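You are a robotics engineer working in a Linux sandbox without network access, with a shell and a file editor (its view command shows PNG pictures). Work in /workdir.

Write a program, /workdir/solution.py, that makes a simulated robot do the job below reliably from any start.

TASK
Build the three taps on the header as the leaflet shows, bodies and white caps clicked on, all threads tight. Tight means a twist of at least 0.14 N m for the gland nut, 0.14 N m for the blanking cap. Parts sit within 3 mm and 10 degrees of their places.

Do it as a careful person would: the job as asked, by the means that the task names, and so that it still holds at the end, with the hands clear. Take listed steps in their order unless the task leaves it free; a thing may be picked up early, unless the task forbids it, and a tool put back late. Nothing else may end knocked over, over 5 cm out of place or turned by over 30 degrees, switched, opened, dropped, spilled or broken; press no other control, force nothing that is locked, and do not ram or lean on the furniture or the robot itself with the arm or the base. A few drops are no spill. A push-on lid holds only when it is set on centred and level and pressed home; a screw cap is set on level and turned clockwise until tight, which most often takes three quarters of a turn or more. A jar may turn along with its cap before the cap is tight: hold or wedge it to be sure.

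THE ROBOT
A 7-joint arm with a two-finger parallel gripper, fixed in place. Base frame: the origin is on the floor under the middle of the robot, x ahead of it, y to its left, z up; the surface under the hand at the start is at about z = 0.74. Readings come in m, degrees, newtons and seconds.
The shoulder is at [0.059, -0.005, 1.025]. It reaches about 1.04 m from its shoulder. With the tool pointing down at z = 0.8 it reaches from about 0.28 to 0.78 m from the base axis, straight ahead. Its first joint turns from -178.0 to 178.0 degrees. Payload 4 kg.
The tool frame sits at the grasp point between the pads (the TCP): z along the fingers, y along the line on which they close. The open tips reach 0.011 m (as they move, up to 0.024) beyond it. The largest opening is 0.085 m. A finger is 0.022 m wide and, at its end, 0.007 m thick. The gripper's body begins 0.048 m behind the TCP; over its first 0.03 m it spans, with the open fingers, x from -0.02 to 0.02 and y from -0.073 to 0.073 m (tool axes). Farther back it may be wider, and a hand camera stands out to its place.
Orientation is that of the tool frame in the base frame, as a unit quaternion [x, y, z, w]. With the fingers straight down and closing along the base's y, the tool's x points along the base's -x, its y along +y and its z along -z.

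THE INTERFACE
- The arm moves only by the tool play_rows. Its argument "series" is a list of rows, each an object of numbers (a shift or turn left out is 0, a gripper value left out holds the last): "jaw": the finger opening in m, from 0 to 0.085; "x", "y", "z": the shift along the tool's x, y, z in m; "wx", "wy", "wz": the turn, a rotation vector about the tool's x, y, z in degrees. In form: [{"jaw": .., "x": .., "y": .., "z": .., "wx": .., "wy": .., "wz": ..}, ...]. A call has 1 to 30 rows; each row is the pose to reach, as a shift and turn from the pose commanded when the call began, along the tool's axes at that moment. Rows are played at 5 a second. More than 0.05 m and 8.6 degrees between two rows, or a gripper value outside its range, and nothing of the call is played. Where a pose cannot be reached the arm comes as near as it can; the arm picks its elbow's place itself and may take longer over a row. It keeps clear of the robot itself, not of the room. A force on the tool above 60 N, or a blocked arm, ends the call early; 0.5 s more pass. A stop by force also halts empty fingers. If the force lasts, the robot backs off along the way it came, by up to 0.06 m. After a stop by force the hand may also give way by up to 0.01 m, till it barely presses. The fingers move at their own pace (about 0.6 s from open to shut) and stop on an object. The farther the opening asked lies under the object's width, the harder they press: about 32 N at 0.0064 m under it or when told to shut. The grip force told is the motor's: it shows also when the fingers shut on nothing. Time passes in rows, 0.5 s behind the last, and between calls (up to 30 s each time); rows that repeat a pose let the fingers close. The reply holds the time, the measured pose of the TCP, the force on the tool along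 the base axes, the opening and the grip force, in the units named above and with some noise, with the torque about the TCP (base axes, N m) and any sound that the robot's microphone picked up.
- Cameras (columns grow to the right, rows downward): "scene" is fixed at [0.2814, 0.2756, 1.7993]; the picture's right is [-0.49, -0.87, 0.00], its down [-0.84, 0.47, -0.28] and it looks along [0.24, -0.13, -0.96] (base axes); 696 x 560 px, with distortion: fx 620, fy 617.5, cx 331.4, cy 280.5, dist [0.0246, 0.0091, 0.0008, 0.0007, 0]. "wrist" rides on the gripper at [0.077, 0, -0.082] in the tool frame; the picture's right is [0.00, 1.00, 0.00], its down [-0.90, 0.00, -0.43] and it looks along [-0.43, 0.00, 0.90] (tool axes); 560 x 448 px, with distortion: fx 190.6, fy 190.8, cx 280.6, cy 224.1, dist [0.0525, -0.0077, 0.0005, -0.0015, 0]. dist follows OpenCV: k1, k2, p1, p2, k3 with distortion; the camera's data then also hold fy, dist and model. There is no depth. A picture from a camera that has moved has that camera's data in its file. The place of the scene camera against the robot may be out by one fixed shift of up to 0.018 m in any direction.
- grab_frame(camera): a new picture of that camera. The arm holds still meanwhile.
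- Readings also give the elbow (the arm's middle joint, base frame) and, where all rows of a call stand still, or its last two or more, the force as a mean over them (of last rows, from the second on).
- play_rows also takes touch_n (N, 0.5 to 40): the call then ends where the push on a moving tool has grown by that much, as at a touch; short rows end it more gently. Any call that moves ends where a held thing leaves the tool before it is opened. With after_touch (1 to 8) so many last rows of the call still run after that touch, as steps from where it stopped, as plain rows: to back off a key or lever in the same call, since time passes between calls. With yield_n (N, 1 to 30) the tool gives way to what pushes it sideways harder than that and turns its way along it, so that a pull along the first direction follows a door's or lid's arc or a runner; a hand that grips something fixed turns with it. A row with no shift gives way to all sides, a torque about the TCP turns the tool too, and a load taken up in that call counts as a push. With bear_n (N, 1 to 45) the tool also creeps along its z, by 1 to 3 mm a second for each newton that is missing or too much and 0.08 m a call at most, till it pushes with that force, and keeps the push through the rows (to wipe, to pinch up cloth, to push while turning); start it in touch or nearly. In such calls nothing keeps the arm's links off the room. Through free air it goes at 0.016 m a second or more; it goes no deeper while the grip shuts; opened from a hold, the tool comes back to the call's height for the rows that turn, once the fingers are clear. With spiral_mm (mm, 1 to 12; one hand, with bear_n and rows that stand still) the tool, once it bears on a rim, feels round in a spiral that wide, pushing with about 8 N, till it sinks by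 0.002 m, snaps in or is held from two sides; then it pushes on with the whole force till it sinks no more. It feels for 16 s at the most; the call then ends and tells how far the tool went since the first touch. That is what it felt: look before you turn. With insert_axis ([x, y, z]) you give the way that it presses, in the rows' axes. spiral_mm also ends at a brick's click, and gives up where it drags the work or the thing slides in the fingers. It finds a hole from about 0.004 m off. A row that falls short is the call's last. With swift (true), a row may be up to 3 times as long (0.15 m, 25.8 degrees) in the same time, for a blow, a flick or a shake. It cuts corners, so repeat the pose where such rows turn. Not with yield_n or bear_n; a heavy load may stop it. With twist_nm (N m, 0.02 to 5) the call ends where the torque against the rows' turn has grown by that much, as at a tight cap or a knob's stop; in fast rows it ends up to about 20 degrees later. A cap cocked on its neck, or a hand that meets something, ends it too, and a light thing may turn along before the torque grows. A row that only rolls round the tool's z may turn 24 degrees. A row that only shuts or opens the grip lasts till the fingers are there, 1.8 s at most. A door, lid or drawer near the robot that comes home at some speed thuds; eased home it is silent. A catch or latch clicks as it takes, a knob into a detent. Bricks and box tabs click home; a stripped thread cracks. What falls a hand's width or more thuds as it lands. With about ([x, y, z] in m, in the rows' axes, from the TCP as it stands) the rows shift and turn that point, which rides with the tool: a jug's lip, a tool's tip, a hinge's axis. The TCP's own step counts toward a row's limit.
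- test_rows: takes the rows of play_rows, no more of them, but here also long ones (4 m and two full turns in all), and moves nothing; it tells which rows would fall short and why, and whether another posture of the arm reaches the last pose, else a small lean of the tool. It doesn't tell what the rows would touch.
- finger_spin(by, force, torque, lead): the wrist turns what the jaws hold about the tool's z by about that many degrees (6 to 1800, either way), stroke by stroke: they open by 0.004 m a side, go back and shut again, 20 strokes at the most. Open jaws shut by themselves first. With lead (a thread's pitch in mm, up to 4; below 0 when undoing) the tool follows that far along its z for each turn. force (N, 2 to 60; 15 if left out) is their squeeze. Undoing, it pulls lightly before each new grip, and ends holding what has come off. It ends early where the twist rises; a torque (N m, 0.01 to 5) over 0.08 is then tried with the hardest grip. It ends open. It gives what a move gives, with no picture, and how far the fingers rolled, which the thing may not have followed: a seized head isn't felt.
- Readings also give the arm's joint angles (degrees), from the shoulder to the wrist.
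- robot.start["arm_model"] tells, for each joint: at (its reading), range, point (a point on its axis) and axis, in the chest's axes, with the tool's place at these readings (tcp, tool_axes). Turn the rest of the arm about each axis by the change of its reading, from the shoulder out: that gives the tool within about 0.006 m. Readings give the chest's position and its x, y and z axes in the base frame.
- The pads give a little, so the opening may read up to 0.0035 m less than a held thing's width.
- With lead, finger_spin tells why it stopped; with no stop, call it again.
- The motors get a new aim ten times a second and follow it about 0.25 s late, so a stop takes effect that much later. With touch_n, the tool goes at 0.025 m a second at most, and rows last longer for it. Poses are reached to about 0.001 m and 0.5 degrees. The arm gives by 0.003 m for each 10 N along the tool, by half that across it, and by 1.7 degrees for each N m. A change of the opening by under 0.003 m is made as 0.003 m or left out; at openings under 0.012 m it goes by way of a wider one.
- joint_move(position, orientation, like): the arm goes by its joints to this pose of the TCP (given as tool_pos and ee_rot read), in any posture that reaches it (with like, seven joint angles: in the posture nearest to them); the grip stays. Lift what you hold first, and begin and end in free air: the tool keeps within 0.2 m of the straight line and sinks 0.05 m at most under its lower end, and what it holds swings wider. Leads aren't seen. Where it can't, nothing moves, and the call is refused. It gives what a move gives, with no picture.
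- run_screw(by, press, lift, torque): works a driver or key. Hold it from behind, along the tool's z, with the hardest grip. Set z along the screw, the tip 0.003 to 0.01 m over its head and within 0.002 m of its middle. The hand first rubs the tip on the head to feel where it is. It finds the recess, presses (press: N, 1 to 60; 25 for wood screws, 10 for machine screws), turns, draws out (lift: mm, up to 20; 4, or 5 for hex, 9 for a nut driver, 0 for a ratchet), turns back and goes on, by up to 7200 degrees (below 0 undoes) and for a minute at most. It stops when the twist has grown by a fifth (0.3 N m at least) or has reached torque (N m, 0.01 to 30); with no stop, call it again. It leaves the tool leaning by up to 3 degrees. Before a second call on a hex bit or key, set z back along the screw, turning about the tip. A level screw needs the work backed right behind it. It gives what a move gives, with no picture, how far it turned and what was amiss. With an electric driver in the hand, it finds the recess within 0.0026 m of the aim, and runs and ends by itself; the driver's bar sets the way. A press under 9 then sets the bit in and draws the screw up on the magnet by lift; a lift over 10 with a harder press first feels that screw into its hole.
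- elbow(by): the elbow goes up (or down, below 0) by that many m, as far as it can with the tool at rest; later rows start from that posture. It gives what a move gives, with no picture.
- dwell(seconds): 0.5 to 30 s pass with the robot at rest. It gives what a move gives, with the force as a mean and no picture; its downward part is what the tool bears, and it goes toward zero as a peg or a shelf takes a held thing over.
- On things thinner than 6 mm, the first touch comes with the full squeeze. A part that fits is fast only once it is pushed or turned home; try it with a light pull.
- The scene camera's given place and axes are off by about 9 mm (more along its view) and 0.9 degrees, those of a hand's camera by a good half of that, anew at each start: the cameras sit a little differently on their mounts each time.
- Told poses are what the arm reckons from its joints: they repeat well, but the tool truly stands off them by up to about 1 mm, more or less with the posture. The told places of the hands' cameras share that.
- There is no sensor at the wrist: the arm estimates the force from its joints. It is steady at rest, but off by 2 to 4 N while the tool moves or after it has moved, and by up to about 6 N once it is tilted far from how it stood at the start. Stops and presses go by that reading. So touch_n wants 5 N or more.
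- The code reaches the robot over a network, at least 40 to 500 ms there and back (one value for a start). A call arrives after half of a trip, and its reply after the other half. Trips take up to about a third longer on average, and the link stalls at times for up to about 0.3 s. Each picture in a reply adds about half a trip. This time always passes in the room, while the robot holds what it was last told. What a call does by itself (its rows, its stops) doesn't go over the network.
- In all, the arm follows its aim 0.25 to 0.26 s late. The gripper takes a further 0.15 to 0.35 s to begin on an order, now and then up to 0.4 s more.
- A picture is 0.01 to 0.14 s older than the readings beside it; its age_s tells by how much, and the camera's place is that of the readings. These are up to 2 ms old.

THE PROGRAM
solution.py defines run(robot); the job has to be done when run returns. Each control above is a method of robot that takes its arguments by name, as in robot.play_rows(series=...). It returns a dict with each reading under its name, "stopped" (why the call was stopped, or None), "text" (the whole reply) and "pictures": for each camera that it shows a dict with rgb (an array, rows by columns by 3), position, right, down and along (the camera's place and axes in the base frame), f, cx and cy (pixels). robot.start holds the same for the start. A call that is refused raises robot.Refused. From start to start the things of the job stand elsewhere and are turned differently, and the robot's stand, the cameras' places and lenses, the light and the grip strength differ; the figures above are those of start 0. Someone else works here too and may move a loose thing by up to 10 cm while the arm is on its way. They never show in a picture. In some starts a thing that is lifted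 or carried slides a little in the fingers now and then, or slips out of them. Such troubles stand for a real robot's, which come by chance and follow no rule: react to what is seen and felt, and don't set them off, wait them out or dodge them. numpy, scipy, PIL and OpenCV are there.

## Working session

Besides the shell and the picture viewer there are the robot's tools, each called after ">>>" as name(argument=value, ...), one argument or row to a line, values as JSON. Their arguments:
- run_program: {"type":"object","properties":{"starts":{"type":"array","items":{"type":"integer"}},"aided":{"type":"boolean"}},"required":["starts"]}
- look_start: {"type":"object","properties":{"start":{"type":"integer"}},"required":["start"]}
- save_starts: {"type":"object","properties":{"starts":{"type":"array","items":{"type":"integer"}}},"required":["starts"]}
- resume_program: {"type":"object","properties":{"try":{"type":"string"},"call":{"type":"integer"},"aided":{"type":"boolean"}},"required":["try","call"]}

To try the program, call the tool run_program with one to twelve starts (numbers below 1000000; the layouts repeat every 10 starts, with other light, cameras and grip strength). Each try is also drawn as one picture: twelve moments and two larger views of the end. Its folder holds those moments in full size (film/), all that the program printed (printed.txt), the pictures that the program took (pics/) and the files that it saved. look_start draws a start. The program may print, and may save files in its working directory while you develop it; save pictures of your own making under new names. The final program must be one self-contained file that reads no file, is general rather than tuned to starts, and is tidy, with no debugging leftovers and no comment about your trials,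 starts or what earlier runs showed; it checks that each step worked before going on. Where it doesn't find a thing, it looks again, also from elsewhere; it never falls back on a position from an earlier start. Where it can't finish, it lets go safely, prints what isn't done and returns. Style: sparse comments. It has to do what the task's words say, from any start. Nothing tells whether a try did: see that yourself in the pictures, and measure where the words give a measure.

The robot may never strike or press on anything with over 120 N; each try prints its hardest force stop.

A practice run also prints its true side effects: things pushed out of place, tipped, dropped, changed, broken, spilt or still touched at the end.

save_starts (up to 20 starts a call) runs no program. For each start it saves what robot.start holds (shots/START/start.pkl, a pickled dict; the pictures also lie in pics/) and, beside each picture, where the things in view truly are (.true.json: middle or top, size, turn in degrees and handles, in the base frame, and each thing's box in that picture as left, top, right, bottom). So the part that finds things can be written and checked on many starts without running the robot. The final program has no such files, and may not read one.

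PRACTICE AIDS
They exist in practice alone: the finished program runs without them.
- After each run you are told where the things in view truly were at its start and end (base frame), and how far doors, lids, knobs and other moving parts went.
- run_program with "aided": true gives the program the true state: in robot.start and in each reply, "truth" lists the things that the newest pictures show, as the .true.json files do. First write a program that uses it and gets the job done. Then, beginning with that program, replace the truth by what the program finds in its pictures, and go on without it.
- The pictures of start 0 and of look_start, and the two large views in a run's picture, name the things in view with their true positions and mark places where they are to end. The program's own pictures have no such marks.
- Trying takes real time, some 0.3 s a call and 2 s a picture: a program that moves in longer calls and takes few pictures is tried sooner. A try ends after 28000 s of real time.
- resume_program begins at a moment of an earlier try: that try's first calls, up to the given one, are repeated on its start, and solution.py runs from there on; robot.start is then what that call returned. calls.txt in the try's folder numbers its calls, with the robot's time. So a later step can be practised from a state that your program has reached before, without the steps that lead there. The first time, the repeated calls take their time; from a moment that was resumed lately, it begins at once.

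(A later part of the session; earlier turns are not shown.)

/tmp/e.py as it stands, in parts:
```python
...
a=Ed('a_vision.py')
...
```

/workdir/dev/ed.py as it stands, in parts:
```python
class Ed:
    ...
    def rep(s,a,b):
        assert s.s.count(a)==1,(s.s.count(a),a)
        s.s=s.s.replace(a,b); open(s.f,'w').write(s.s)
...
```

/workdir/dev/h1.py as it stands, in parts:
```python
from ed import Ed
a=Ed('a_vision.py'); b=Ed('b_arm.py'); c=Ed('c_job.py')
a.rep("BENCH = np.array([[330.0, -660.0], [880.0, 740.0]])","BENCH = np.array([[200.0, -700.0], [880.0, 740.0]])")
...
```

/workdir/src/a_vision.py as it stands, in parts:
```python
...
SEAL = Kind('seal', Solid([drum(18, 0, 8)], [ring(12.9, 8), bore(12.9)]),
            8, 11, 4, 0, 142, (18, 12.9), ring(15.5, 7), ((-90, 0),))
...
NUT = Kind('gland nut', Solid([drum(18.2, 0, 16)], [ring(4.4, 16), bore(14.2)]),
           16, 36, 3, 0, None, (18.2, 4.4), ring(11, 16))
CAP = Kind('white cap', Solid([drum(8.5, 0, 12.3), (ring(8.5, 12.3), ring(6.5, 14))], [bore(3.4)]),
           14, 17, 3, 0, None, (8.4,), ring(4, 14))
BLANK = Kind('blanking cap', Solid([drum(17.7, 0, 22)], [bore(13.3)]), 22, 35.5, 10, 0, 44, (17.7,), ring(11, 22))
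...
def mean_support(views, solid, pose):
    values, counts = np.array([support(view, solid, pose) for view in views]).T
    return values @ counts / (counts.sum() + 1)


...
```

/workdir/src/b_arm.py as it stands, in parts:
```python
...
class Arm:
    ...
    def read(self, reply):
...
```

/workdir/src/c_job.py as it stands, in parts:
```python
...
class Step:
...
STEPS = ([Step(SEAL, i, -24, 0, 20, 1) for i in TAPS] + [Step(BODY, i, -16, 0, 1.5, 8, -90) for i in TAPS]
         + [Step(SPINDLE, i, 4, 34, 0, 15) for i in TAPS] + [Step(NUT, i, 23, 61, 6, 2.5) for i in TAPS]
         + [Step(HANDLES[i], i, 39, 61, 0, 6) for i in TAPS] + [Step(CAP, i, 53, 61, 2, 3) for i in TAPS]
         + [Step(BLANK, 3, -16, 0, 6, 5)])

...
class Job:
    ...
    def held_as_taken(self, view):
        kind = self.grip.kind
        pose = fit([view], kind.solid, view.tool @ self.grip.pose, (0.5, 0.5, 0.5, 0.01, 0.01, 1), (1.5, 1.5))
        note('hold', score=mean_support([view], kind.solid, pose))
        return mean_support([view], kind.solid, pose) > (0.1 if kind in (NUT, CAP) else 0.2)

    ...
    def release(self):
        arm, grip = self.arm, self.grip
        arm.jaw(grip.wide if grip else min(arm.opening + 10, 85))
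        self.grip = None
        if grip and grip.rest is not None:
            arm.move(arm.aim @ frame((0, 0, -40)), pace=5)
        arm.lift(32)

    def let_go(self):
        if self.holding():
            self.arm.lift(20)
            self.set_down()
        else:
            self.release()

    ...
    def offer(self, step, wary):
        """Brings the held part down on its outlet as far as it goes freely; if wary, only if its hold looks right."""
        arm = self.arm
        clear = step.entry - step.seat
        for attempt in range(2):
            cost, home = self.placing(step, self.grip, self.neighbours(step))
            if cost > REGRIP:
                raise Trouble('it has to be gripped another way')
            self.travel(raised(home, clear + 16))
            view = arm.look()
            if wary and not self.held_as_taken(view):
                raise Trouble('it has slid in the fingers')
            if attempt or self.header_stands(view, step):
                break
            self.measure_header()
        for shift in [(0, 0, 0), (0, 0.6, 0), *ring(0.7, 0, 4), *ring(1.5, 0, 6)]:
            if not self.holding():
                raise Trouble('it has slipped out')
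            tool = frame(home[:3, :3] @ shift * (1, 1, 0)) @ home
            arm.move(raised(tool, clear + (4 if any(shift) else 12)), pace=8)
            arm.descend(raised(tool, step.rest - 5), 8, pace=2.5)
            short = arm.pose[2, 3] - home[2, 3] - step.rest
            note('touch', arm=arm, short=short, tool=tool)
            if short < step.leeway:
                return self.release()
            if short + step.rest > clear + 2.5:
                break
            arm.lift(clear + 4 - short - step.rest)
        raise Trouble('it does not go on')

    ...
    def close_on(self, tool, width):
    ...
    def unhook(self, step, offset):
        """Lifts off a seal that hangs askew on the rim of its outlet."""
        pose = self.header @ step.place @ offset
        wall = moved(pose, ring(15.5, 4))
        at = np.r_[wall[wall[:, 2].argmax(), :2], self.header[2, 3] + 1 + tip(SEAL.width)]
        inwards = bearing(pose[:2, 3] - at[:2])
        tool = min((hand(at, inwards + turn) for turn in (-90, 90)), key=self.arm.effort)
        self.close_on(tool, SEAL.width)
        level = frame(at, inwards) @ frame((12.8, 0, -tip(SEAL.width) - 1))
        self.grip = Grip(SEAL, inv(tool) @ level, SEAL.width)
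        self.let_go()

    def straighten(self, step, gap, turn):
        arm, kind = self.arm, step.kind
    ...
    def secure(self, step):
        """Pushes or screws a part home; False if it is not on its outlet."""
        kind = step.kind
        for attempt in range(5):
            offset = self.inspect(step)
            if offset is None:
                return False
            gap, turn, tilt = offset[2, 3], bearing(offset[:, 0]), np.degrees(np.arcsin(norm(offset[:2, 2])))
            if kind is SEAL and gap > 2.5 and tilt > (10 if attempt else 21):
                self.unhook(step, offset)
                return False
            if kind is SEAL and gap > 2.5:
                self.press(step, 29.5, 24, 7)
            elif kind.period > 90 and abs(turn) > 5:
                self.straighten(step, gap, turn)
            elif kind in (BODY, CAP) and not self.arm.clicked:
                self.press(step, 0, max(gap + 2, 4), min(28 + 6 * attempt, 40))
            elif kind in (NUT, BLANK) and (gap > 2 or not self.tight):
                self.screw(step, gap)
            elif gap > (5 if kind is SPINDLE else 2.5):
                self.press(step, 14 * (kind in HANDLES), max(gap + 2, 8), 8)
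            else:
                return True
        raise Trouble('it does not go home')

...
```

```bash
cd /workdir/src; cat b_arm.py; cat z_dev.py; cat ../dev/ed.py; cat ../dev/sm; cat ../dev/st
```

```text
from a_vision import *  # DEV


# ---------------------------------------------------------------- moving

MOUNT = frame((77, 0, -82), pitch=-25.475) @ frame(yaw=90)


class Arm:
    UPPER, FORE = 421, 314
    FOLDED, REACH = 275, 728  # shoulder to wrist
    WRIST = 310  # wrist to TCP
    BEND, ROLL = 112, 140  # usable turn of the last two joints, either way

    def __init__(self, robot):
        self.robot = robot
        self.clicked = False
        self.read(robot.dwell(seconds=0.5))
        self.aim, self.unsure = self.pose, False
        self.shoulder = 1000 * np.add(self.reply['chest position'], (0.06, 0, 0))
        self.mount = MOUNT.copy()

    def read(self, reply):
        self.reply = reply
        self.pose = frame(1000 * np.array(reply['tool_pos']))
        self.pose[:3, :3] = Rotation.from_quat(reply['ee_rot']).as_matrix()
        self.opening = 1000 * reply['opening']
        heard = ' '.join(line for line in reply['text'].splitlines() if line.startswith('heard'))
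        if 'snap' in heard or 'pop' in heard:
            self.clicked = heard.rfind('snap') > heard.rfind('pop')

    def play(self, poses, jaws=(), **limits):
        """Goes through the poses, setting the jaws at (index, opening); True if a limit ended the move."""
        for first in range(0, len(poses), 30):
            rows, turn = [], np.zeros(3)
            for index, pose in enumerate(poses[first:first + 30], first):
                step = inv(self.aim) @ pose
                short = Rotation.from_matrix(step[:3, :3]).as_rotvec(degrees=True)
                turn = short if norm(short - turn) < 180 else short - 360 * unit(short)
                values = np.r_[step[:3, 3] / 1000, turn, [opening / 1000 for at, opening in jaws if at == index]]
                rows.append(dict(zip(('x', 'y', 'z', 'wx', 'wy', 'wz', 'jaw'), values.round(6).tolist())))
            try:
                self.read(self.robot.play_rows(series=rows, **limits))
            except self.robot.Refused as refusal:
                raise Trouble(refusal) from None
            self.aim = pose
            why = self.reply['stopped']
            if not why and (norm((self.pose - pose)[:3, 3]) > 20 or norm((self.pose - pose)[:3, :3]) > 0.15):
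                why = 'the arm fell short of its aim'
            if why:
                self.aim, self.unsure = self.pose, True
                if limits and 'asked' in why:
                    return True
                raise Trouble(why)
        return False

    def unwind(self, pose):
        """Goes to the pose by the joints, in a plain posture with the elbow up."""
        with suppress(self.robot.Refused):
            self.read(self.robot.joint_move(position=(pose[:3, 3] / 1000).tolist(), like=[0, 15, 0, 90, 0, 65, 0],
                                            orientation=Rotation.from_matrix(pose[:3, :3]).as_quat().tolist()))
            self.aim, self.unsure = self.pose, True

    def azimuth(self, at):
        return bearing(at[:2] - self.shoulder[:2])

    def roll(self, pose):
        return wrap(bearing(pose[:, 0]) - self.azimuth(pose[:, 3]))

    def wrist(self, pose):
        return pose[:3, 3] - self.WRIST * pose[:3, 2] - self.shoulder

    def pointing(self, pose):
        """The way the fingers point, in the axes of the forearm when the elbow is up."""
        wrist = self.wrist(pose)
        cosine = (wrist @ wrist + self.FORE ** 2 - self.UPPER ** 2) / (2 * self.FORE * norm(wrist))
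        dip = np.degrees(np.arccos(cosine.clip(-1, 1)) - np.arcsin(unit(wrist)[2]))
        return pose[:3, 2] @ frame(yaw=bearing(wrist), pitch=dip)[:3, :3]

    def within_reach(self, pose):
        """The pose, leant outwards or inwards as far as it must be."""
        axis = unit(np.cross(pose[:3, 2], pose[:3, 3] - self.shoulder))
        pose = pose.copy()
        for _ in range(120):
            stretch = norm(self.wrist(pose))
            if self.FOLDED - 10 <= stretch <= self.REACH:
                return pose
            pose[:3, :3] = nudge(np.r_[0, 0, 0, np.sign(stretch - self.REACH) * axis / 2])[:3, :3] @ pose[:3, :3]
        raise Trouble('out of reach')

    def path(self, corners, pace):
        """Steps along straight legs, turning the way that keeps the last joint off its ends."""
        states = []
        for pose in [self.aim, *corners]:
            angles = Rotation.from_matrix(pose[:3, :3] * (1, -1, -1)).as_euler('ZYX', degrees=True)
            roll = self.roll(pose)
            if not states:
                roll += 360 * round((self.reply['joint angles'][6] - roll) / 360)
            states.append(np.r_[pose[:3, 3], roll + self.azimuth(pose[:, 3]), -angles[1], angles[2]])
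        poses = []
        for a, b in zip(states, states[1:]):
            n = int(max(norm((b - a)[:3]) / pace, norm((b - a)[3:]) / 7.5)) + 1
            while True:
                leg = [self.within_reach(hand(s[:3], *s[3:])) for s in np.linspace(a, b, n + 1)]
                turns = Rotation.from_matrix(np.array(leg)[:, :3, :3])
                if np.degrees((turns[:-1].inv() * turns[1:]).magnitude().max()) < 8:
                    break
                n += 1
            poses += leg[1:]
        return poses

    def move(self, *corners, pace=40, jaw=None):
        """Moves through free air and comes to rest, where the readings correct the reckoned aim."""
        for _ in range(3):
            poses = self.path(corners, pace)
            self.play(poses + poses[-1:] * 2, [] if jaw is None else [(0, jaw)])
            miss = inv(self.aim) @ self.pose
            miss = np.r_[miss[:3, 3], Rotation.from_matrix(miss[:3, :3]).as_rotvec(degrees=True)]
            there = norm(miss) < 2
            self.aim = self.aim @ nudge(miss * (1 if self.unsure or not there else 0.35))
            self.unsure, corners = False, corners[-1:]
            if there:
                return
        raise Trouble('the arm fell short of its aim')

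    def feel(self, pose, force=6, pace=4):
        """Moves until the tool meets something; True if it did."""
        return self.play(self.path([pose], pace), touch_n=force)

    def descend(self, pose, allowance=2, pace=4):
        """Feels its way down; True if it came within the allowance. A lone touch may be the force reading's noise."""
        before = np.inf
        while True:
            if not self.feel(pose, pace=pace) or self.pose[2, 3] < pose[2, 3] + allowance:
                return True
            if self.pose[2, 3] > before - 1.5:
                return False
            before = self.pose[2, 3]

    def lift(self, by, pace=8):
        self.move(raised(self.aim, by), pace=pace)

    def jaw(self, opening):
        self.play([self.aim] * 2, [(0, opening)])

    def look(self):
        picture = self.robot.grab_frame(camera='wrist')['pictures']['wrist']
        return View(picture, self.pose, self.opening, self.mount)

    def effort(self, pose):
        """How awkward a pose is; infinite if the arm cannot take it."""
        stretch, roll, (along, _, up) = norm(self.wrist(pose)), abs(self.roll(pose)), self.pointing(pose)
        if not self.FOLDED < stretch < self.REACH or roll > self.ROLL or along < np.cos(np.radians(self.BEND)):
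            return np.inf
        return max(0, stretch - 700) / 30 + max(0, roll - 110) / 30 + 15 * max(0, up + 0.3)


def crowding(tool, opening, obstacles, room=5):
    """Grows as obstacle points come nearer than `room` to the fingers, the hand or its camera."""
    y, z = opening / 2, tip(opening)
    boxes = np.array([[(-11, 0, z - 38), (11, y + 7.5, z)], [(-8, 0, z - 40), (8, y + 14, z - 8)],
                      [(-20, 0, z - 65), (20, y + 32, z - 39)], [(-20, 0, -80), (20, 70, -45)],
                      [(-45, 0, -280), (45, 70, -70)], [(0, 0, -110), (97, 25, -62)]])
    points = moved(inv(tool), obstacles)
    points[:, 1] = abs(points[:, 1])
    gap = np.maximum(boxes[:, :1] - points, points - boxes[:, 1:]).max(2).min(0)
    return np.sqrt((np.clip(1 - gap / room, 0, 1.1) ** 4).sum())


def cheapest(options, extra):
    """From (cost, option) pairs, the pair whose cost is least once extra(option) is added."""
    best = np.inf, None
    for cost, option in sorted(options, key=lambda pair: pair[0]):
        if cost >= best[0]:
            break
        best = min(best, (cost + extra(option), option), key=lambda pair: pair[0])
    if best[1] is None:
        raise Trouble('out of reach')
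    return best


# ======== DEV ========
import pickle, traceback, time
np.set_printoptions(precision=1, suppress=True, linewidth=200)
LOG = []; NOTES = []; LAST = {}
def six(T): return np.r_[T[:3, 3], Rotation.from_matrix(T[:3, :3]).as_rotvec(degrees=True)]
def brief(arm):
    o = arm.reply
    return f"t={o['clock']:.0f} #{len(LOG)} p={arm.pose[:3,3]} psi={bearing(arm.pose[:,0]):.0f} F={np.array(o.get('mean force', o['contact_force']))} Mz={o['moment'][2]} op={arm.opening:.1f} gf={o['grasp_force']}"
def true_near(at, name=''):
    T = [t for t in LAST.get('truth') or [] if (name.split()[-1:] == t['name'].split()[-1:] and ('blank' in name) == ('blank' in t['name'])) or not name]
    T = [t for t in T if norm(np.array(t['centre'][:2]) * 1000 - at[:2]) < 40]
    return ' '.join(f"TRUE{np.array(t['centre'])*1000} y{t['yaw']} t{t['tilt']}" for t in T)
def note(what, **k):
    g = k.get; job = g('job'); s = ''
    if what == 'calibrated':
        M0 = frame((77, 0, -82), pitch=-25.475) @ frame(yaw=90)
        d = np.array([six(inv(job.header) @ fit([v], HEADER, job.header, (3, 3, 3, .01, .01, 1), (2, 1.5))) for v in g('views')[:10]])
        s = f"header {six(job.header)} mount {six(inv(M0) @ job.arm.mount).round(2).tolist()} sup {mean_support(g('views')[:10], HEADER, job.header):.2f} spread {d.std(0)[:3].round(2).tolist()}"
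        NOTES.append((what, len(LOG), dict(mount=job.arm.mount.copy(), header=job.header)))
    elif what == 'stock': s = f'#{len(LOG)} ' + ' '.join(f"{p.kind.name[:3]}{p.score:.2f}({p.pose[0,3]:.0f},{p.pose[1,3]:.0f})" for p in job.loose)
    elif what == 'step': s = f"=========== {g('step')} t={g('arm').reply['clock']:.0f} #{len(LOG)}"
    elif what == 'sight': s = f"#{len(LOG)} " + ' '.join(f"{a:.2f}{p[:3,3]}" for a, p in g('found'))
    elif what == 'plan':
        T = g('part').pose @ inv(g('grip').pose)
        s = f"cost {g('cost'):.1f} psi {bearing(T[:,0]):.0f} lean {np.degrees(np.arcsin(T[2,0])):.0f} w {g('grip').width} crowd {crowding(T, g('grip').wide, g('obstacles')):.1f}"
        NOTES.append((what, len(LOG), dict(kind=g('part').kind.name, pose=g('part').pose, tool=T, obstacles=np.float32(g('obstacles')), wide=g('grip').wide)))
    elif what == 'pick':
        p = g('part'); s = f"#{len(LOG)} {g('score'):.2f} {six(p.pose)} {true_near(p.pose[:3,3], p.kind.name)}"
        NOTES.append((what, len(LOG), dict(kind=p.kind.name, pose=p.pose, n=len(g('views')))))
    elif what == 'stands':
        v = g('view'); held = v.tool @ job.grip.pose; k = job.grip.kind
        s = f"#{len(LOG)} psi {bearing(v.tool[:,0]):.0f} dH {g('shift')[:2]} {mean_support([v], job.built, g('header')):.2f} mid {moved(held,(0,0,k.height/2))} {true_near(held[:3,3], k.name)}"
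        NOTES.append((what, len(LOG), dict(kind=k.name, pose=held, header=job.header, done=len(job.done))))
    elif what == 'inspect':
        st = g('step'); o = g('offset'); s = f"#{len(LOG)} {g('score'):.2f} gap {o[2,3]:.1f} turn {bearing(o[:,0]):.1f} tilt {np.degrees(np.arcsin(norm(o[:2,2]))):.0f} {true_near(g('pose')[:3,3], st.kind.name)}"
        NOTES.append((what, len(LOG), dict(kind=st.kind.name, pose=g('pose'), header=job.header, done=len(job.done))))
    elif what == 'header':
        s = f"#{len(LOG)} {six(g('header'))} d {six(inv(job.header) @ g('header'))[[0,1,5]]} {mean_support(g('views'), job.built, g('header')):.2f}"
        NOTES.append((what, len(LOG), dict(header=g('header'), done=len(job.done))))
    elif what in ('examined', 'suspects'):
        s = f"#{len(LOG)} {g('missing', '')} " + ' | '.join(f"{p.score:.2f} {p.at} t{np.degrees(np.arccos(min(1, p.pose[2,2]))):.0f}" for p in g('found')[:5])
        if what == 'examined':
            s += ' ' + true_near(g('part').at, g('part').kind.name)
            NOTES.append((what, len(LOG), dict(kind=g('part').kind.name, at=g('part').at, pose=g('found')[0].pose if g('found') else None)))
    elif what == 'trouble': s = brief(job.arm) + f' {job.arm.clicked}'
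    else:
        s = ' '.join(brief(v) + ' ' + str(v.clicked) * (what == 'click') if n == 'arm' else f"off {(g('arm').pose - v)[:2,3]}" if n == 'tool' else f'{n}={v:.2f}' if isinstance(v, float) else f'{n}={v}' for n, v in k.items())
    print(' ', what, s)
class Proxy:
    def __init__(s, r): s.r = r; s.start = r.start; s.Refused = r.Refused
    def __getattr__(s, n):
        def f(**k):
            try: o = getattr(s.r, n)(**k)
            except s.Refused as e: print('    #', len(LOG), 'STOP refused', n, e); raise
            if 'out of reach' in o['text']: print('    #', len(LOG), 'STOP short', o['text'].split('out of reach')[1][35:135].split('\n')[0], o['joint angles'])
            if n == 'grab_frame': LAST['truth'] = o.get('truth')
            e = dict(o); e['pictures'] = {c: {**p, 'rgb': cv2.imencode('.png', p['rgb'], [cv2.IMWRITE_PNG_COMPRESSION, 1])[1]} for c, p in (o.get('pictures') or {}).items()}
            LOG.append((n, k, e))
            h = [l for l in o['text'].splitlines() if l.startswith('heard')]
            if o.get('stopped') and 'asked' not in o['stopped']: print('    #', len(LOG), 'STOP', o['stopped'])
            if h: print('    #', len(LOG), h)
            return {a: b for a, b in o.items() if a != 'truth'}
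        return f
_run = run
def run(robot):
    try: _run(Proxy(robot))
    except Exception: print(traceback.format_exc())
    finally:
        pickle.dump((LOG, NOTES), open('log.pkl', 'wb')); print('\n' * 2500)
class Ed:
    def __init__(s,f): s.f='/workdir/src/'+f; s.s=open(s.f).read()
    def rep(s,a,b):
        assert s.s.count(a)==1,(s.s.count(a),a)
        s.s=s.s.replace(a,b); open(s.f,'w').write(s.s)
    def between(s,a,z,b):
        assert s.s.count(a)==1,(s.s.count(a),a)
        i=s.s.index(a); j=s.s.index(z,i) if z else len(s.s)
        s.s=s.s[:i]+b+s.s[j:]; open(s.f,'w').write(s.s)
#!/bin/sh
for d in /workdir/runs/$1_*; do echo "#### $d"; grep -v '^$' $d/printed.txt | awk '/calibrated/{print;next} /^  step/{last=$0;next} /^[^ ]|STOP|^  File|Error|set down|heard: [^s]/{if(last!=""){print last; last=""} print} END{print "LAST", last}' | cut -c1-${2:-200}; done
#!/bin/sh
# st run start 'step text' [lines]
grep -v '^$' /workdir/runs/$1_start$2/printed.txt | sed -n "/step =.*$3/,\$p" | head -${4:-20} | cut -c1-${5:-190}
```

```bash
cd /workdir/src; cat a_vision.py
```

```text
"""Builds the three taps on the header. Lengths are in mm and angles in degrees."""
from collections import Counter
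from contextlib import suppress
from dataclasses import dataclass
from functools import cached_property
from itertools import islice, product

import cv2
import numpy as np
from numpy.linalg import inv, norm
from scipy.spatial.transform import Rotation

TABLE = 740.0
BENCH = np.array([[200.0, -700.0], [880.0, 740.0]])


class Trouble(Exception):
    """A step did not work, and may be tried again."""


# ---------------------------------------------------------------- geometry

def frame(at=(0, 0, 0), yaw=0.0, pitch=0.0, roll=0.0):
    pose = np.eye(4)
    pose[:3, :3] = Rotation.from_euler('ZYX', [yaw, pitch, roll], degrees=True).as_matrix()
    pose[:3, 3] = at
    return pose


def hand(at, heading, lean=0.0, side=0.0):
    """Fingers down, camera towards the heading; with a lean the fingers point that way too."""
    return frame(at, heading, -lean, 180 + side)


def nudge(six):
    pose = frame(six[:3])
    pose[:3, :3] = Rotation.from_rotvec(six[3:], degrees=True).as_matrix()
    return pose


def raised(pose, by):
    return frame((0, 0, by)) @ pose


def moved(pose, points):
    return np.asarray(points, float) @ pose[:3, :3].T + pose[:3, 3]


def unit(v):
    return v / (norm(v, axis=-1, keepdims=True) + 1e-12)


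def bearing(v):
    return np.degrees(np.arctan2(v[1], v[0]))


def wrap(angle, period=360):
    return (angle + period / 2) % period - period / 2


def ring(radius, z, n=32):
    a = np.arange(n) * 2 * np.pi / n
    return np.c_[radius * np.cos(a), radius * np.sin(a), np.full(n, z)]


def oblong(x, y, z):
    return np.array([[-x, -y, z], [x, -y, z], [x, y, z], [-x, y, z]], float)


def drum(radius, low, high):
    return ring(radius, low), ring(radius, high)


def rod(radius, a, b):
    way = np.subtract(b, a)
    pose = frame(a, pitch=bearing(way[[2, 0]]))
    return tuple(moved(pose, loop) for loop in drum(radius, 0, norm(way)))


class Solid:
    """Convex blocks, each between two anticlockwise loops, flat marks on them, and pipes whose ends are no edges."""

    def __init__(self, blocks, marks=(), pipes=()):
        self.blocks, self.marks, self.pipes = list(blocks), list(marks), list(pipes)
        self.planes, edges = [], []
        for index, (low, high) in enumerate(self.blocks + self.pipes):
            side = unit(np.cross(np.roll(low, -1, 0) - low, high - low))
            under, over = -self.normal(low), self.normal(high)
            normals = np.vstack([side, under, over])
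            self.planes.append((normals, (normals * np.vstack([low, low[0], high[0]])).sum(1)))
            edges += zip(low, high, side, np.roll(side, 1, 0))
            if index < len(self.blocks):
                edges += zip(low, np.roll(low, -1, 0), side, [under] * len(low))
                edges += zip(high, np.roll(high, -1, 0), side, [over] * len(low))
        for loop in self.marks:
            up = [self.normal(loop)] * len(loop)
            edges += zip(loop, np.roll(loop, -1, 0), up, up)
        samples = []
        for a, b, left, right in edges:
            n = max(1, round(norm(b - a) / 1.5))
            samples += [(a + (b - a) * (i + 0.5) / n, unit(b - a), left, right) for i in range(n)]
        self.points, self.tangents, self.left, self.right = np.array(samples).transpose(1, 0, 2)
        bend = (self.left * self.right).sum(1)
        self.smooth = (bend > 0.6) & (bend < 0.9999)

    @staticmethod
    def normal(loop):
        return unit(np.cross(loop, np.roll(loop, -1, 0)).sum(0))

    def joined(self, other, pose):
        pairs = (self.blocks, other.blocks), (self.marks, other.marks), (self.pipes, other.pipes)
        return Solid(*(own + [moved(pose, piece) for piece in new] for own, new in pairs))

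    def hides(self, points, eye):
        hidden = np.zeros(len(points), bool)
        for normals, offsets in self.planes:
            rate = (eye - points) @ normals.T + 1e-9
            meet = (offsets - 0.1 - points @ normals.T) / rate
            hidden |= np.where(rate < 0, meet, 0).max(1, initial=0) < np.where(rate > 0, meet, 1).min(1)
        return hidden

    def outline(self, eye):
        """The edge points that show from the eye, and their tangents."""
        left = ((eye - self.points) * self.left).sum(1) > 0
        right = ((eye - self.points) * self.right).sum(1) > 0
        shown = np.flatnonzero(np.where(self.smooth, left != right, left | right))
        shown = shown[~self.hides(self.points[shown], eye)]
        return self.points[shown], self.tangents[shown]


# ---------------------------------------------------------------- the parts

@dataclass(frozen=True, eq=False)
class Kind:
    name: str
    solid: Solid
    height: float
    width: float  # where it is gripped
    tips: float  # height of the fingertips over its foot
    period: float  # turn after which it looks the same; 0 if round
    hue: float | None
    rings: tuple  # radii of the round edges of its top
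    skin: np.ndarray  # points that show its colour
    falls: tuple = ((-90, 0), (180, 0))  # pitch and spin of the other ways that it can lie

    @property
    def middle(self):
        return np.array([0, 0, self.height / 2])

    @cached_property
    def stances(self):
        """The ways that it rests on a floor, upright first. The others are righted by tipping them towards x."""
        return [np.eye(4)] + [self.grounded(frame(pitch=pitch) @ frame(yaw=spin)) for pitch, spin in self.falls]

    def grounded(self, pose):
        x, y, _ = moved(pose, self.middle)
        return frame((-x, -y, -moved(pose, self.solid.points)[:, 2].min())) @ pose

    def stance(self, pose):
        return max(self.stances, key=lambda stance: stance[2, :3] @ pose[2, :3])


def bore(radius):
    return ring(radius, 0)[::-1]


def handle_kind(colour, hue):
    wing = [(8.5, -4.6), (22.5, -3.2), (24.3, -2.2), (25, 0), (24.3, 2.2), (22.5, 3.2), (8.5, 4.6)]
    wings = np.c_[np.vstack([wing, np.negative(wing)]), np.zeros(14)]
    solid = Solid([(oblong(8.5, 8.5, 0), oblong(8.5, 8.5, 14)), (wings, wings + (0, 0, 13.5))],
                  [oblong(3.1, 3.1, 14), oblong(3.1, 3.1, 0)[::-1], oblong(8.5, 4.5, 0)[::-1]])
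    skin = np.array([(s * x, 0, 13) for s in (-1, 1) for x in range(6, 23, 2)])
    return Kind(colour + ' handle', solid, 14, 17, 3, 180, hue, (), skin, ((-90, 90), (180, 90)))


SEAL = Kind('seal', Solid([drum(18, 0, 8)], [ring(12.9, 8), bore(12.9)]),
            8, 11, 4, 0, 142, (18, 12.9), ring(15.5, 7), ((-90, 0),))
SPOUT = [(0, 0, 28), (40, 0, 28.5), (46.5, 0, 25.5), (52.5, 0, 10)]
BODY = Kind('body', Solid([drum(17.5, 0, 37.5), drum(12.9, 37.5, 50)], [ring(7.6, 50), bore(13)],
                          [rod(7.5, a, b) for a, b in zip(SPOUT, SPOUT[1:])]),
            50, 27, 39, 360, None, (12.9, 7.6), ring(10.4, 50), ((-90, -101), (-90, 0), (-90, 101), (153, 0)))
STEM = [drum(3.1, 30, 47), drum(2.5, 47, 57)]
SPINDLE = Kind('spindle', Solid([drum(6.9, 0, 30)], [], STEM), 57, 5.5, 34.5, 90, 42, (),
               np.vstack([ring(5.5, 28, 8), [(0, 0, z) for z in range(18, 55, 2)]]), ((-90, 0),))
SOCKETED = Solid([], [ring(6.9, 30)], [drum(6.9, 13, 30), *STEM])
NUT = Kind('gland nut', Solid([drum(18.2, 0, 16)], [ring(4.4, 16), bore(14.2)]),
           16, 36, 3, 0, None, (18.2, 4.4), ring(11, 16))
CAP = Kind('white cap', Solid([drum(8.5, 0, 12.3), (ring(8.5, 12.3), ring(6.5, 14))], [bore(3.4)]),
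           14, 17, 3, 0, None, (8.4,), ring(4, 14))
BLANK = Kind('blanking cap', Solid([drum(17.7, 0, 22)], [bore(13.3)]), 22, 35.5, 10, 0, 44, (17.7,), ring(11, 22))
HANDLES = [handle_kind('red', 0), handle_kind('blue', 222), handle_kind('orange', 22)]

OUTLETS = np.array([(x, 0, 0) for x in (-76, 0, 76, 144)], float)
OUTLET_HEIGHT = 70
LABELS = OUTLETS[:3] + (0, -62, -59.5)
HEADER = Solid([tuple(loop + at for loop in drum(12.5, -24, -1)) for at in OUTLETS],
               [ring(7.75, 0) + at for at in OUTLETS] + [oblong(27.75, 8.8, 0) + at for at in LABELS])
MAIN_PIPE = moved(frame((0, 0, -43), pitch=90), np.vstack([ring(18, x, 12) for x in range(-95, 164, 6)]))


# ---------------------------------------------------------------- seeing

def tip(opening):
    """How far the fingertips stand beyond the TCP."""
    return 11 + 57.15 * (np.sqrt(1 - (opening / 114.3 - 0.103) ** 2) - 0.767)


class View:
    """A picture of the wrist camera, with the tool pose that it was taken at."""

    def __init__(self, picture, tool, opening, mount):
        rgb = cv2.GaussianBlur(picture['rgb'].astype(np.float32), (0, 0), 0.6)
        lit = rgb[rgb.sum(2) >= np.median(rgb.sum(2))] + 1
        self.rgb = rgb / np.median(lit / lit.mean(1, keepdims=True), 0)
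        self.focal = np.array([picture['f'], picture.get('fy', picture['f'])])
        self.centre = np.array([picture['cx'], picture['cy']])
        self.dist = picture.get('dist', np.zeros(5))
        self.tool, self.opening, self.mount = tool, opening, mount
        self.mask = self.masked_for = None

    @property
    def camera(self):
        return self.tool @ self.mount

    def pixels(self, points, camera=None):
        local = moved(inv(self.camera if camera is None else camera), points)
        x, y = (local[..., i] / np.maximum(local[..., 2], 1) for i in (0, 1))
        k1, k2, p1, p2, k3 = self.dist
        r2 = np.minimum(x * x + y * y, 5)
        gain = 1 + r2 * (k1 + r2 * (k2 + r2 * k3)) + 2 * p1 * y.clip(-3, 3) + 2 * p2 * x.clip(-3, 3)
        return np.stack([x * gain + p2 * r2, y * gain + p1 * r2], -1) * self.focal + self.centre

    @staticmethod
    def sample(image, uv, how=cv2.INTER_LINEAR):
        flat = uv.astype(np.float32).reshape(len(uv), -1, 2)
        return cv2.remap(image, flat, None, how).reshape(uv.shape[:-1] + image.shape[2:])

    def clear(self):
        """1 where the gripper does not hide the room."""
        if not np.array_equal(self.masked_for, self.mount):
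            self.mask, self.masked_for = self.draw_mask(), self.mount.copy()
        return self.mask

    def draw_mask(self):
        y, z = self.opening / 2, tip(self.opening)
        pieces = ([(11.5, y - 0.5, z + 0.5), (11.5, y + 8, z + 0.5), (11.5, y - 0.5, z - 39), (11, y + 20, z - 39),
                   (9, y + 15, z - 5)],
                  [(20, y + 2, z - 38), (20, y + 14, z - 38), (14, y + 32, z - 44), (20, 3, -75), (20, 73, -70)],
                  [(20, -1, -46), (20, 80, -46), (60, -1, -70), (60, 80, -70)])
        mask = np.zeros(self.rgb.shape[:2], np.float32)
        mask[4:-4, 4:-4] = 1
        for piece in pieces:
            for side in (-1, 1):
                corners = np.vstack([np.multiply(piece, (s, side, 1)) for s in (-1, 1)])
                cv2.fillConvexPoly(mask, cv2.convexHull(np.int32(self.pixels(corners, self.mount).round())), 0)
        return mask

    @cached_property
    def grain(self):
        return float(np.median(norm(self.rgb[:240, 2:] - self.rgb[:240, :-2], axis=2))) / 2

    @cached_property
    def white(self):
        return np.percentile(self.rgb, 90)

    @cached_property
    def edges(self):
        return edge_field(self.rgb, self.grain)

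    def outline(self, solid, pose):
        """Edge points of the solid in its own frame, their pixels, and the edges' normals there."""
        points, tangents = solid.outline(moved(inv(pose), self.camera[:3, 3]))
        uv = self.pixels(moved(pose, points))
        along = unit(self.pixels(moved(pose, points + 0.1 * tangents)) - uv)
        shown = self.sample(self.clear(), uv) > 0.99
        return points[shown], uv[shown], along[shown, ::-1] * (-1, 1)

    def nearest_edges(self, uv, across, reach):
        steps = np.arange(-reach - 1, reach + 1.01, 0.25)
        line = uv[:, None] + across[:, None] * steps[:, None]
        along = across[:, None, ::-1] * (-1, 1)
        profile = sum(self.sample(self.rgb, line + k * along, cv2.INTER_CUBIC) for k in (-1, 0, 1)) / 3
        slope = norm(profile[:, 4:] - profile[:, :-4], axis=2)
        before, here, after, steps = slope[:, :-2], slope[:, 1:-1], slope[:, 2:], steps[3:-3]
        merit = here * (here >= before) * (here > after) * np.exp(-0.5 * (steps / reach) ** 2)
        best = np.arange(len(uv)), merit.argmax(1)
        fine = 0.125 * (before - after)[best] / np.minimum((before + after - 2 * here)[best], -1e-6)
        weight = np.clip((merit[best] / self.grain - 1.5) / 5, 0, 1)
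        return uv + across * (steps[best[1]] + fine.clip(-0.25, 0.25))[:, None], weight


def edge_field(rgb, grain):
    """Edge direction as a doubled angle, with a length near 1 on any edge that is clear of the grain."""
    gy, gx = np.gradient(rgb, axis=(0, 1))
    xx, yy, xy = (gx * gx).sum(2), (gy * gy).sum(2), (gx * gy).sum(2)
    power = xx + yy
    scale = (power + cv2.dilate(power, np.ones((3, 3)))) / 2 + (2 * grain + 0.02 * rgb.mean(2)) ** 2
    return np.dstack([xx - yy, 2 * xy]) / scale[..., None]


def hue_of(rgb):
    r, g, b = np.moveaxis(rgb, -1, 0)
    return np.degrees(np.arctan2(np.sqrt(3) * (g - b), 2 * r - g - b))


def colour_match(rgb, hue):
    vivid = np.clip((np.ptp(rgb, axis=-1) / (rgb.max(-1) + 20) - 0.15) / 0.2, 0, 1)
    if hue is None:
        return 1 - vivid ** 2
    return vivid * np.exp(-(wrap(hue_of(rgb) - hue) / (12 if hue < 60 else 28)) ** 4)


def support(view, solid, pose):
    """How well the picture's edges bear out the solid at this pose, and on how many points."""
    _, uv, across = view.outline(solid, pose)
    if len(uv) < 10:
        return 0.0, 0
    doubled = np.c_[across[:, 0] ** 2 - across[:, 1] ** 2, 2 * across.prod(1)]
    return float((view.sample(view.edges, uv) * doubled).sum(1).mean()), len(uv)


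def mean_support(views, solid, pose):
    values, counts = np.array([support(view, solid, pose) for view in views]).T
    return values @ counts / (counts.sum() + 1)


def adjust(matches, pose, slack, scale, about=None, mount_slack=None, x=None):
    """Robust least squares for a pose, and for the camera's mount if that has slack."""
    about = pose if about is None else about
    rest = inv(about) @ pose
    slack = np.r_[slack, [] if mount_slack is None else mount_slack]
    x = np.zeros(len(slack)) if x is None else x
    weights = np.concatenate([match[4] for match in matches])

    def misses(x):
        placed = about @ nudge(x[:6]) @ rest
        shift = nudge(x[6:]) if len(x) > 6 else np.eye(4)
        return np.concatenate([((view.pixels(moved(placed, points), view.camera @ shift) - uv) * across).sum(1)
                               for view, points, uv, across, _ in matches])

    miss = misses(x)
    slopes = np.array([(misses(x + step) - miss) / 0.001 for step in 0.001 * np.eye(len(x))])
    for _ in range(6):
        weighted = slopes * weights / (1 + (miss / scale) ** 2)
        x = x - np.linalg.solve(weighted @ slopes.T + np.diag(slack ** -2.0), weighted @ miss + x / slack ** 2)
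        miss = misses(x)
    return x


def edge_matches(views, solid, pose, reach):
    matches = []
    for view in views:
        points, uv, across = view.outline(solid, pose)
        if len(uv):
            found, weight = view.nearest_edges(uv, across, reach)
            matches.append((view, points, found, across, weight))
    return matches


def fit(views, solid, pose, slack, reaches=(4, 2.5, 1.5, 1.5), about=None):
    """Draws the solid onto the edges in the views; slack is its freedom along and about the axes of `about`."""
    about = pose if about is None else about
    x, fitted = None, pose
    for reach in reaches:
        matches = edge_matches(views, solid, fitted, reach)
        if matches:
            x = adjust(matches, pose, slack, reach / 3, about, x=x)
            fitted = about @ nudge(x) @ inv(about) @ pose
    return fitted


def plane(low, high, z, step):
    x, y = np.meshgrid(np.arange(low[0], high[0], step), np.arange(low[1], high[1], step))
    return np.dstack([x, y, np.full(x.shape, z)])


def overlay(views, points, measure, margin):
    """Mean of measure(rgb, view) on a level grid over the views, the steep ones counting most."""
    total, weights = 0, 1e-3
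    for view in views:
        uv = view.pixels(points)
        weight = cv2.erode(view.sample(view.clear(), uv), np.ones((margin, margin)))
        if weight.any():
            weight = weight * unit(view.camera[:3, 3] - points)[..., 2] ** 4
            total, weights = total + weight * measure(view.sample(view.rgb, uv), view), weights + weight
    return np.float32(total / weights + np.zeros(points.shape[:2]))


def ring_response(rgb, grain, radii):
    n = int(max(radii)) + 2
    y, x = np.mgrid[-n:n + 1, -n:n + 1]
    r2 = x * x + y * y + 1e-6
    bands = [np.exp(-((np.sqrt(r2) - radius) / 0.7) ** 2) for radius in radii]
    band = np.mean([b / b.sum() for b in bands], 0)
    field = edge_field(rgb, grain)
    return (cv2.filter2D(field[..., 0], -1, band * (x * x - y * y) / r2)
            + cv2.filter2D(field[..., 1], -1, band * 2 * x * y / r2))


def peaks(response, spacing, count):
    rows, columns = np.nonzero((response == cv2.dilate(response, np.ones((spacing, spacing)))) & (response > 0.1))
    order = np.argsort(-response[rows, columns])[:count]
    return rows[order], columns[order]


def find_header(views):
    """A rough pose from the three labels and the four bores, and how well they match."""
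    step = 2
    tops, plate = (plane(*BENCH, TABLE + OUTLET_HEIGHT + z, step) for z in (0, LABELS[0, 2]))
    bores = overlay(views, tops, lambda rgb, view: cv2.dilate(
        ring_response(rgb, view.grain, (7.75 / step, 12.5 / step)), np.ones((7, 7))), 21)
    clues = [(cv2.blur(bores, (5, 5)), at) for at in OUTLETS]
    for kind, at in zip(HANDLES, LABELS):
        clues.append((cv2.blur(overlay(views, plate, lambda rgb, _: colour_match(rgb, kind.hue), 21), (9, 9)), at))
    best = 0, np.eye(4)
    for yaw in range(-180, 180, 2):
        turn = frame(yaw=yaw)
        score = sum(np.roll(clue, -np.int32((moved(turn, at) / step).round())[1::-1], (0, 1)) for clue, at in clues)
        if score.max() / len(clues) > best[0]:
            best = score.max() / len(clues), frame(tops.reshape(-1, 3)[score.argmax()], yaw)
    return best


def landmark_matches(views, header):
    """The bores and labels, each sought on its own near where it should show."""
    patch = plane((-55, -40), (56, 41), 0, 1)
    radius = norm(patch[26:-26, 41:-41], axis=2)
    mouth = np.float32((radius < 12) - 1.8 * (radius < 7.75))
    label = np.pad(np.ones((17, 55), np.float32), 6)
    marks = [(at, mouth, None) for at in OUTLETS] + [(at, label, kind.hue) for at, kind in zip(LABELS, HANDLES)]
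    matches = []
    for view in views:
        clear = view.clear()
        for at, template, hue in marks:
            uv = view.pixels(moved(header, patch + at))
            rgb = view.sample(view.rgb, uv)
            image = rgb.mean(2) if hue is None else colour_match(rgb, hue)
            score = cv2.matchTemplate(np.float32(image), template, cv2.TM_CCOEFF_NORMED)
            _, top, _, (column, row) = cv2.minMaxLoc(score)
            rows, columns = template.shape
            if top > 0.6 and view.sample(clear, uv[row:row + rows, column:column + columns]).min() > 0:
                found = uv[row + rows // 2, column + columns // 2]
                matches.append((view, np.array([at, at]), found, np.eye(2), np.ones(2)))
    return matches


def calibrate(views, header, mount):
    """Finds the header and corrects the camera's mount, which all views share, in place."""
    for reach in (12, 6, 3, 2, 1.5, 1.5, 1.5):
        matches = landmark_matches(views, header) if reach > 3 else edge_matches(views, HEADER, header, reach)
        if len(matches) < 3:
            raise Trouble('the header does not show')
        x = adjust(matches, header, (20, 20, 2, 0.001, 0.001, 5), reach / 3, mount_slack=(8, 8, 8, 1, 1, 1))
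        header, mount[:] = header @ nudge(x[:6]), mount @ nudge(x[6:])
    return header


def skin_colours(views, kind, pose):
    for view in views:
        uv = view.pixels(moved(pose, kind.skin))
        shown = view.sample(view.clear(), uv) > 0.99
        if shown.mean() > 0.5:
            yield view, view.sample(view.rgb, uv[shown])


def likeness(views, kind, pose, solid=None):
    """0 to 1: how much the views look like this part at this pose, by its edges and its colour."""
    tints = [colour_match(rgb, kind.hue).mean() for _, rgb in skin_colours(views, kind, pose)]
    return mean_support(views, solid or standing(kind), pose) * min(1, 1.5 * np.mean(tints or 0))


def whiteness(views, kind, pose):
    """0 to 1 for a white cap, which is told from the trays' pegs by its shade; 1 for other parts."""
    if kind is not CAP:
        return 1
    shades = [rgb.mean() / view.white for view, rgb in skin_colours(views, kind, pose)]
    return min(1, np.mean(shades or 0) / 0.9) ** 2


def standing(kind):
    return SOCKETED if kind is SPINDLE else kind.solid


def evidence(views, solid, pose, par=0.1):
    """Grows with every edge point that is borne out better than par."""
    values, counts = np.array([support(view, solid, pose) for view in views]).T
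    return (values - par) @ counts


def best_turn(views, solid, pose, turns):
    return max((pose @ frame(yaw=turn) for turn in turns), key=lambda turned: evidence(views, solid, turned))


def settle(views, kind, pose, floors):
    """Fits a part that stands at one of the heights floors(place); its likeness and pose."""
    slack = 3, 3, 0.01, 0.01, 0.01, 5 if kind.period > 90 else 0.01
    shifts = [np.zeros(3), *ring(3, 0, 6)] if kind is SPINDLE else [np.zeros(3)]
    poses = [fit(views, standing(kind), frame(shift) @ raised(pose, floor - pose[2, 3]), slack)
             for floor in floors(pose[:3, 3]) for shift in shifts]
    pose = max(poses, key=lambda pose: np.mean([support(view, standing(kind), pose)[0] for view in views]))
    return likeness(views, kind, pose), pose


def nearest_views(views, solid, pose):
    """Of many views, the three nearest that show the solid; of a few, all that do."""
    views = sorted(views, key=lambda view: norm((view.camera - pose)[:3, 3]))
    return list(islice((view for view in views if support(view, solid, pose)[1]), 3 if len(views) > 5 else None))


def locate(views, kind, at, floors):
    """The likeness and pose of a part that stands within a few mm of this place."""
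    solid, at = standing(kind), np.r_[at[:2], floors(at).mean()]
    views = nearest_views(views, solid, frame(at))
    if not views:
        return 0.0, frame(at)
    pose, slack = frame(at), (5, 5, 2, 0.01, 0.01)
    if kind in HANDLES:
        starts = [fit(views, solid, frame(at, yaw), (*slack, 20)) for yaw in range(0, 180, 15)]
        pose = max(starts, key=lambda start: mean_support(views, solid, start))
    if kind is BODY:
        pose = fit(views, solid, pose, (*slack, 0.01))
        if mean_support(views, solid, pose) > 0.15:
            pose = best_turn(views, solid, pose, range(0, 360, 3))
    return settle(views, kind, pose, floors)


def find(views, kind, floors, area=BENCH, count=8):
    """Standing parts of a kind, as (likeness, pose), the best first."""
    step = 1.25
    top = kind.skin[:, 2].mean()
    points = plane(*area, TABLE + 2 + top, step)

    def measure(rgb, view):
        if not kind.rings:
            return cv2.GaussianBlur(colour_match(rgb, kind.hue), (0, 0), (9 if kind in HANDLES else 4) / step)
        tint = cv2.GaussianBlur(colour_match(rgb, kind.hue), (0, 0), 0.7 * kind.rings[0] / step)
        tint = np.minimum(5 * tint, 1) if kind.hue else tint
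        return tint * ring_response(rgb, view.grain, np.divide(kind.rings, step))

    places = points[peaks(overlay(views, points, measure, 15), 15, count)] - (0, 0, top)
    found = []
    for score, pose in sorted((locate(views, kind, at, floors) for at in places), key=lambda found: -found[0]):
        if all(norm(pose[:2, 3] - other[:2, 3]) > 15 for _, other in found):
            found.append((score, pose))
    return found


def silhouette(solid, pose, step):
    """The edge field of the solid as seen from above the origin."""
    points, tangents = solid.outline(moved(inv(pose), (0, 0, 250)))
    cells = np.int32((moved(pose, points)[:, 1::-1] / step).round())
    n = abs(cells).max() + 3
    x, y = pose[:2, :3] @ tangents.T
    field = np.zeros((2 * n + 1, 2 * n + 1, 2), np.float32)
    np.add.at(field, tuple((cells + n).T), np.c_[y * y - x * x, -2 * x * y] / len(points))
    return cv2.GaussianBlur(field, (0, 0), 0.7)


def guesses(views, kind, stance, floors, area, count):
    """The poses in this stance whose outline matches the views best."""
    step = 1.25
    points = plane(*area, TABLE + 4 + moved(stance, kind.middle)[2], step)

    def measure(rgb, view):
        tint = cv2.dilate(colour_match(rgb, kind.hue), np.ones((5, 5)))
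        return np.moveaxis(edge_field(rgb, view.grain), 2, 0) * tint

    field = np.dstack(overlay(views, points, measure, 5) * np.ones((2, 1, 1), np.float32))
    best, yaws = np.zeros((2, *field.shape[:2]), np.float32)
    for yaw in range(0, 360, 10 if kind.period or abs(stance[2, 2]) < 0.5 else 360):
        pattern = silhouette(kind.solid, frame(yaw=yaw) @ stance, step)
        response = sum(cv2.filter2D(field[..., i], -1, pattern[..., i], borderType=cv2.BORDER_CONSTANT) for i in (0, 1))
        best, yaws = np.maximum(best, response), np.where(response > best, yaw, yaws)
    found = peaks(best, 15, count)
    return [frame((*at[:2], floors(at).max()), yaw) @ stance for at, yaw in zip(points[found], yaws[found])]


def fit_askew(views, kind, pose, trials):
    """The best free fit from the pose, shifted and turned in these ways about the upper end of its axis."""
    crown = frame(moved(pose, kind.middle * (1 + pose[2, 2])))
    poses = [fit(views, kind.solid, crown @ nudge(trial) @ inv(crown) @ pose, (4, 4, 4, 3, 3, 5),
                 (4, 4, 2.5, 1.5, 1.5), crown) for trial in trials]
    return max(((evidence(views, kind.solid, pose, 0.25), pose) for pose in poses), key=lambda one: one[0])


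def search(views, kind, floors, area, count):
    """Parts of a kind that lie in any way, also askew, as (likeness, pose), the best borne out first."""
    found = []
    jolts = np.diag([0, 0, 5, 15, 15, 0])[1:5]
    for stance in kind.stances:
        turns = range(0, 360, 180 if abs(stance[2, 2]) < 0.5 else 45 if kind is BODY else 360)
        fits = []
        for guess in guesses(views, kind, stance, floors, area, count):
            if near := nearest_views(views, kind.solid, guess):
                fits += [(*fit_askew(near, kind, guess, [(0, 0, 0, 0, 0, turn)]), near) for turn in turns]
        fits.sort(key=lambda one: -one[0])
        for rank, (merit, pose, near) in enumerate(fits):
            for _ in range(2 * (rank < 2)):
                merit, pose = fit_askew(near, kind, pose, [*jolts, *-jolts[1:]])
            if kind.period <= 90 and abs(pose[2, 2]) < 0.8:  # its turn about its own axis does not show
                pose = pose @ frame(yaw=bearing(pose[2]))
            sunk = floors(moved(pose, kind.middle)).min() - moved(pose - stance, kind.middle)[2]
            if sunk < 2.5 + kind.height / 10:
                found.append((merit, likeness(near, kind, pose, kind.solid), pose))
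    return [(score, pose) for _, score, pose in sorted(found, key=lambda one: -one[0])]
```

```bash
cd /workdir && cp -r src src_035 && cd dev && cat > h2.py <<'EOF'
from ed import Ed
e = Ed('c_job.py')
e.rep("Step(NUT, i, 23, 61, 6, 2.5)", "Step(NUT, i, 23, 61, 6, 12)")
e.rep("Step(CAP, i, 53, 61, 2, 3)", "Step(CAP, i, 53, 61, 2, 4.5)")
e.rep("Step(BLANK, 3, -16, 0, 6, 5)", "Step(BLANK, 3, -16, 0, 6, 6.8)")
e.rep("if short < step.leeway:", "if short < step.leeway or arm.clicked:")
e.rep("return mean_support([view], kind.solid, pose) > (0.1 if kind in (NUT, CAP) else 0.2)",
      "return mean_support([view], kind.solid, pose) > {CAP: 0.1, NUT: 0.3}.get(kind, 0.2)")
e.rep('''"""Lifts off a seal that hangs askew on the rim of its outlet."""''', '''"""Lifts off a seal that hangs askew on the rim of its outlet; False if the fingers find no hold."""''')
e.rep('''        self.close_on(tool, SEAL.width)
''', '''        try:
            self.close_on(tool, SEAL.width)
        except Trouble:
            self.release()
            return False
''')
e.rep('''SEAL.width)
        self.let_go()
''', '''SEAL.width)
        self.let_go()
        return True
''')
e.rep('''            if kind is SEAL and gap > 2.5 and tilt > (10 if attempt else 21):
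                self.unhook(step, offset)
                return False
''', '''            askew = gap > (15 if attempt < 3 else 2.5) and tilt > (10 if attempt else 21)
            if kind is SEAL and askew and self.unhook(step, offset):
                return False
''')
EOF
python h2.py; cd /workdir; grep -h '^  hold' runs/03[15]_*/printed.txt | wc -l
for k in seal body spindle 'gland nut' handle 'white cap' blanking; do echo "$k: $(cat runs/0[23]*_*/printed.txt | awk -v k="$k" '/^  step/{on=index($0,k)} on&&/^  hold/{print substr($2,7)}' | sort -n | head -12 | tr '\n' ' ')"; done
```

```text
453
seal: 0.42 0.42 0.44 0.44 0.44 0.45 0.46 0.47 0.48 0.48 0.48 0.48 
body: 0.38 0.44 0.45 0.45 0.45 0.46 0.46 0.46 0.46 0.46 0.47 0.47 
spindle: 0.34 0.36 0.37 0.37 0.38 0.39 0.41 0.42 0.42 0.43 0.43 0.44 
gland nut: -0.01 0.23 0.36 0.37 0.39 0.39 0.40 0.40 0.40 0.41 0.41 0.42 
handle: 0.39 0.40 0.44 0.44 0.44 0.45 0.45 0.46 0.46 0.47 0.47 0.47 
white cap: -0.10 0.07 0.10 0.11 0.13 0.15 0.15 0.17 0.19 0.19 0.19 0.19 
blanking: 0.37 0.38 0.52 0.55 0.55 0.57 0.57 0.58 0.58 0.58 0.59 0.60 
```

```bash
cd /workdir && cat > src/final <<'EOF'
#!/usr/bin/env python3
import ast, re, sys
text = ''.join(open('/workdir/src/' + f).read() for f in ('a_vision.py', 'b_arm.py', 'c_job.py'))
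lines = [l for l in text.splitlines() if not l.endswith('# DEV') and not re.match(r'\s*note\(', l)]
text = '\n'.join(lines) + '\n'
tree = ast.parse(text)
for i, l in enumerate(lines, 1):
    if len(l) > 120: print('long', i, len(l))
for f in ast.walk(tree):
    if isinstance(f, ast.FunctionDef):
        st = {n.id for n in ast.walk(f) if isinstance(n, ast.Name) and isinstance(n.ctx, ast.Store)} | {a.arg for a in f.args.args}
        ld = {n.id for n in ast.walk(f) if isinstance(n, ast.Name) and isinstance(n.ctx, ast.Load)}
        if st - ld - {'_', 'self'}: print('unused in', f.name, st - ld - {'_', 'self'})
for w in set(re.findall(r'(?:def|class) (\w+)|^([A-Z_]+)\b', text, re.M)):
    w = w[0] or w[1]
    if len(re.findall(r'\b' + w + r'\b', text)) < 2 and not w.startswith('__'): print('unused', w)
open(sys.argv[1] if sys.argv[1:] else '/workdir/solution.py', 'w').write(text)
print(len(lines), 'lines')
EOF
chmod +x src/final; src/final /tmp/clean.py; src/build; df -h /workdir | tail -1; du -sh runs
```

```text
long 1222 121
unused run
1516 lines
/dev/vda        252G  6.4G   75G   8% /
4.9G	runs
```

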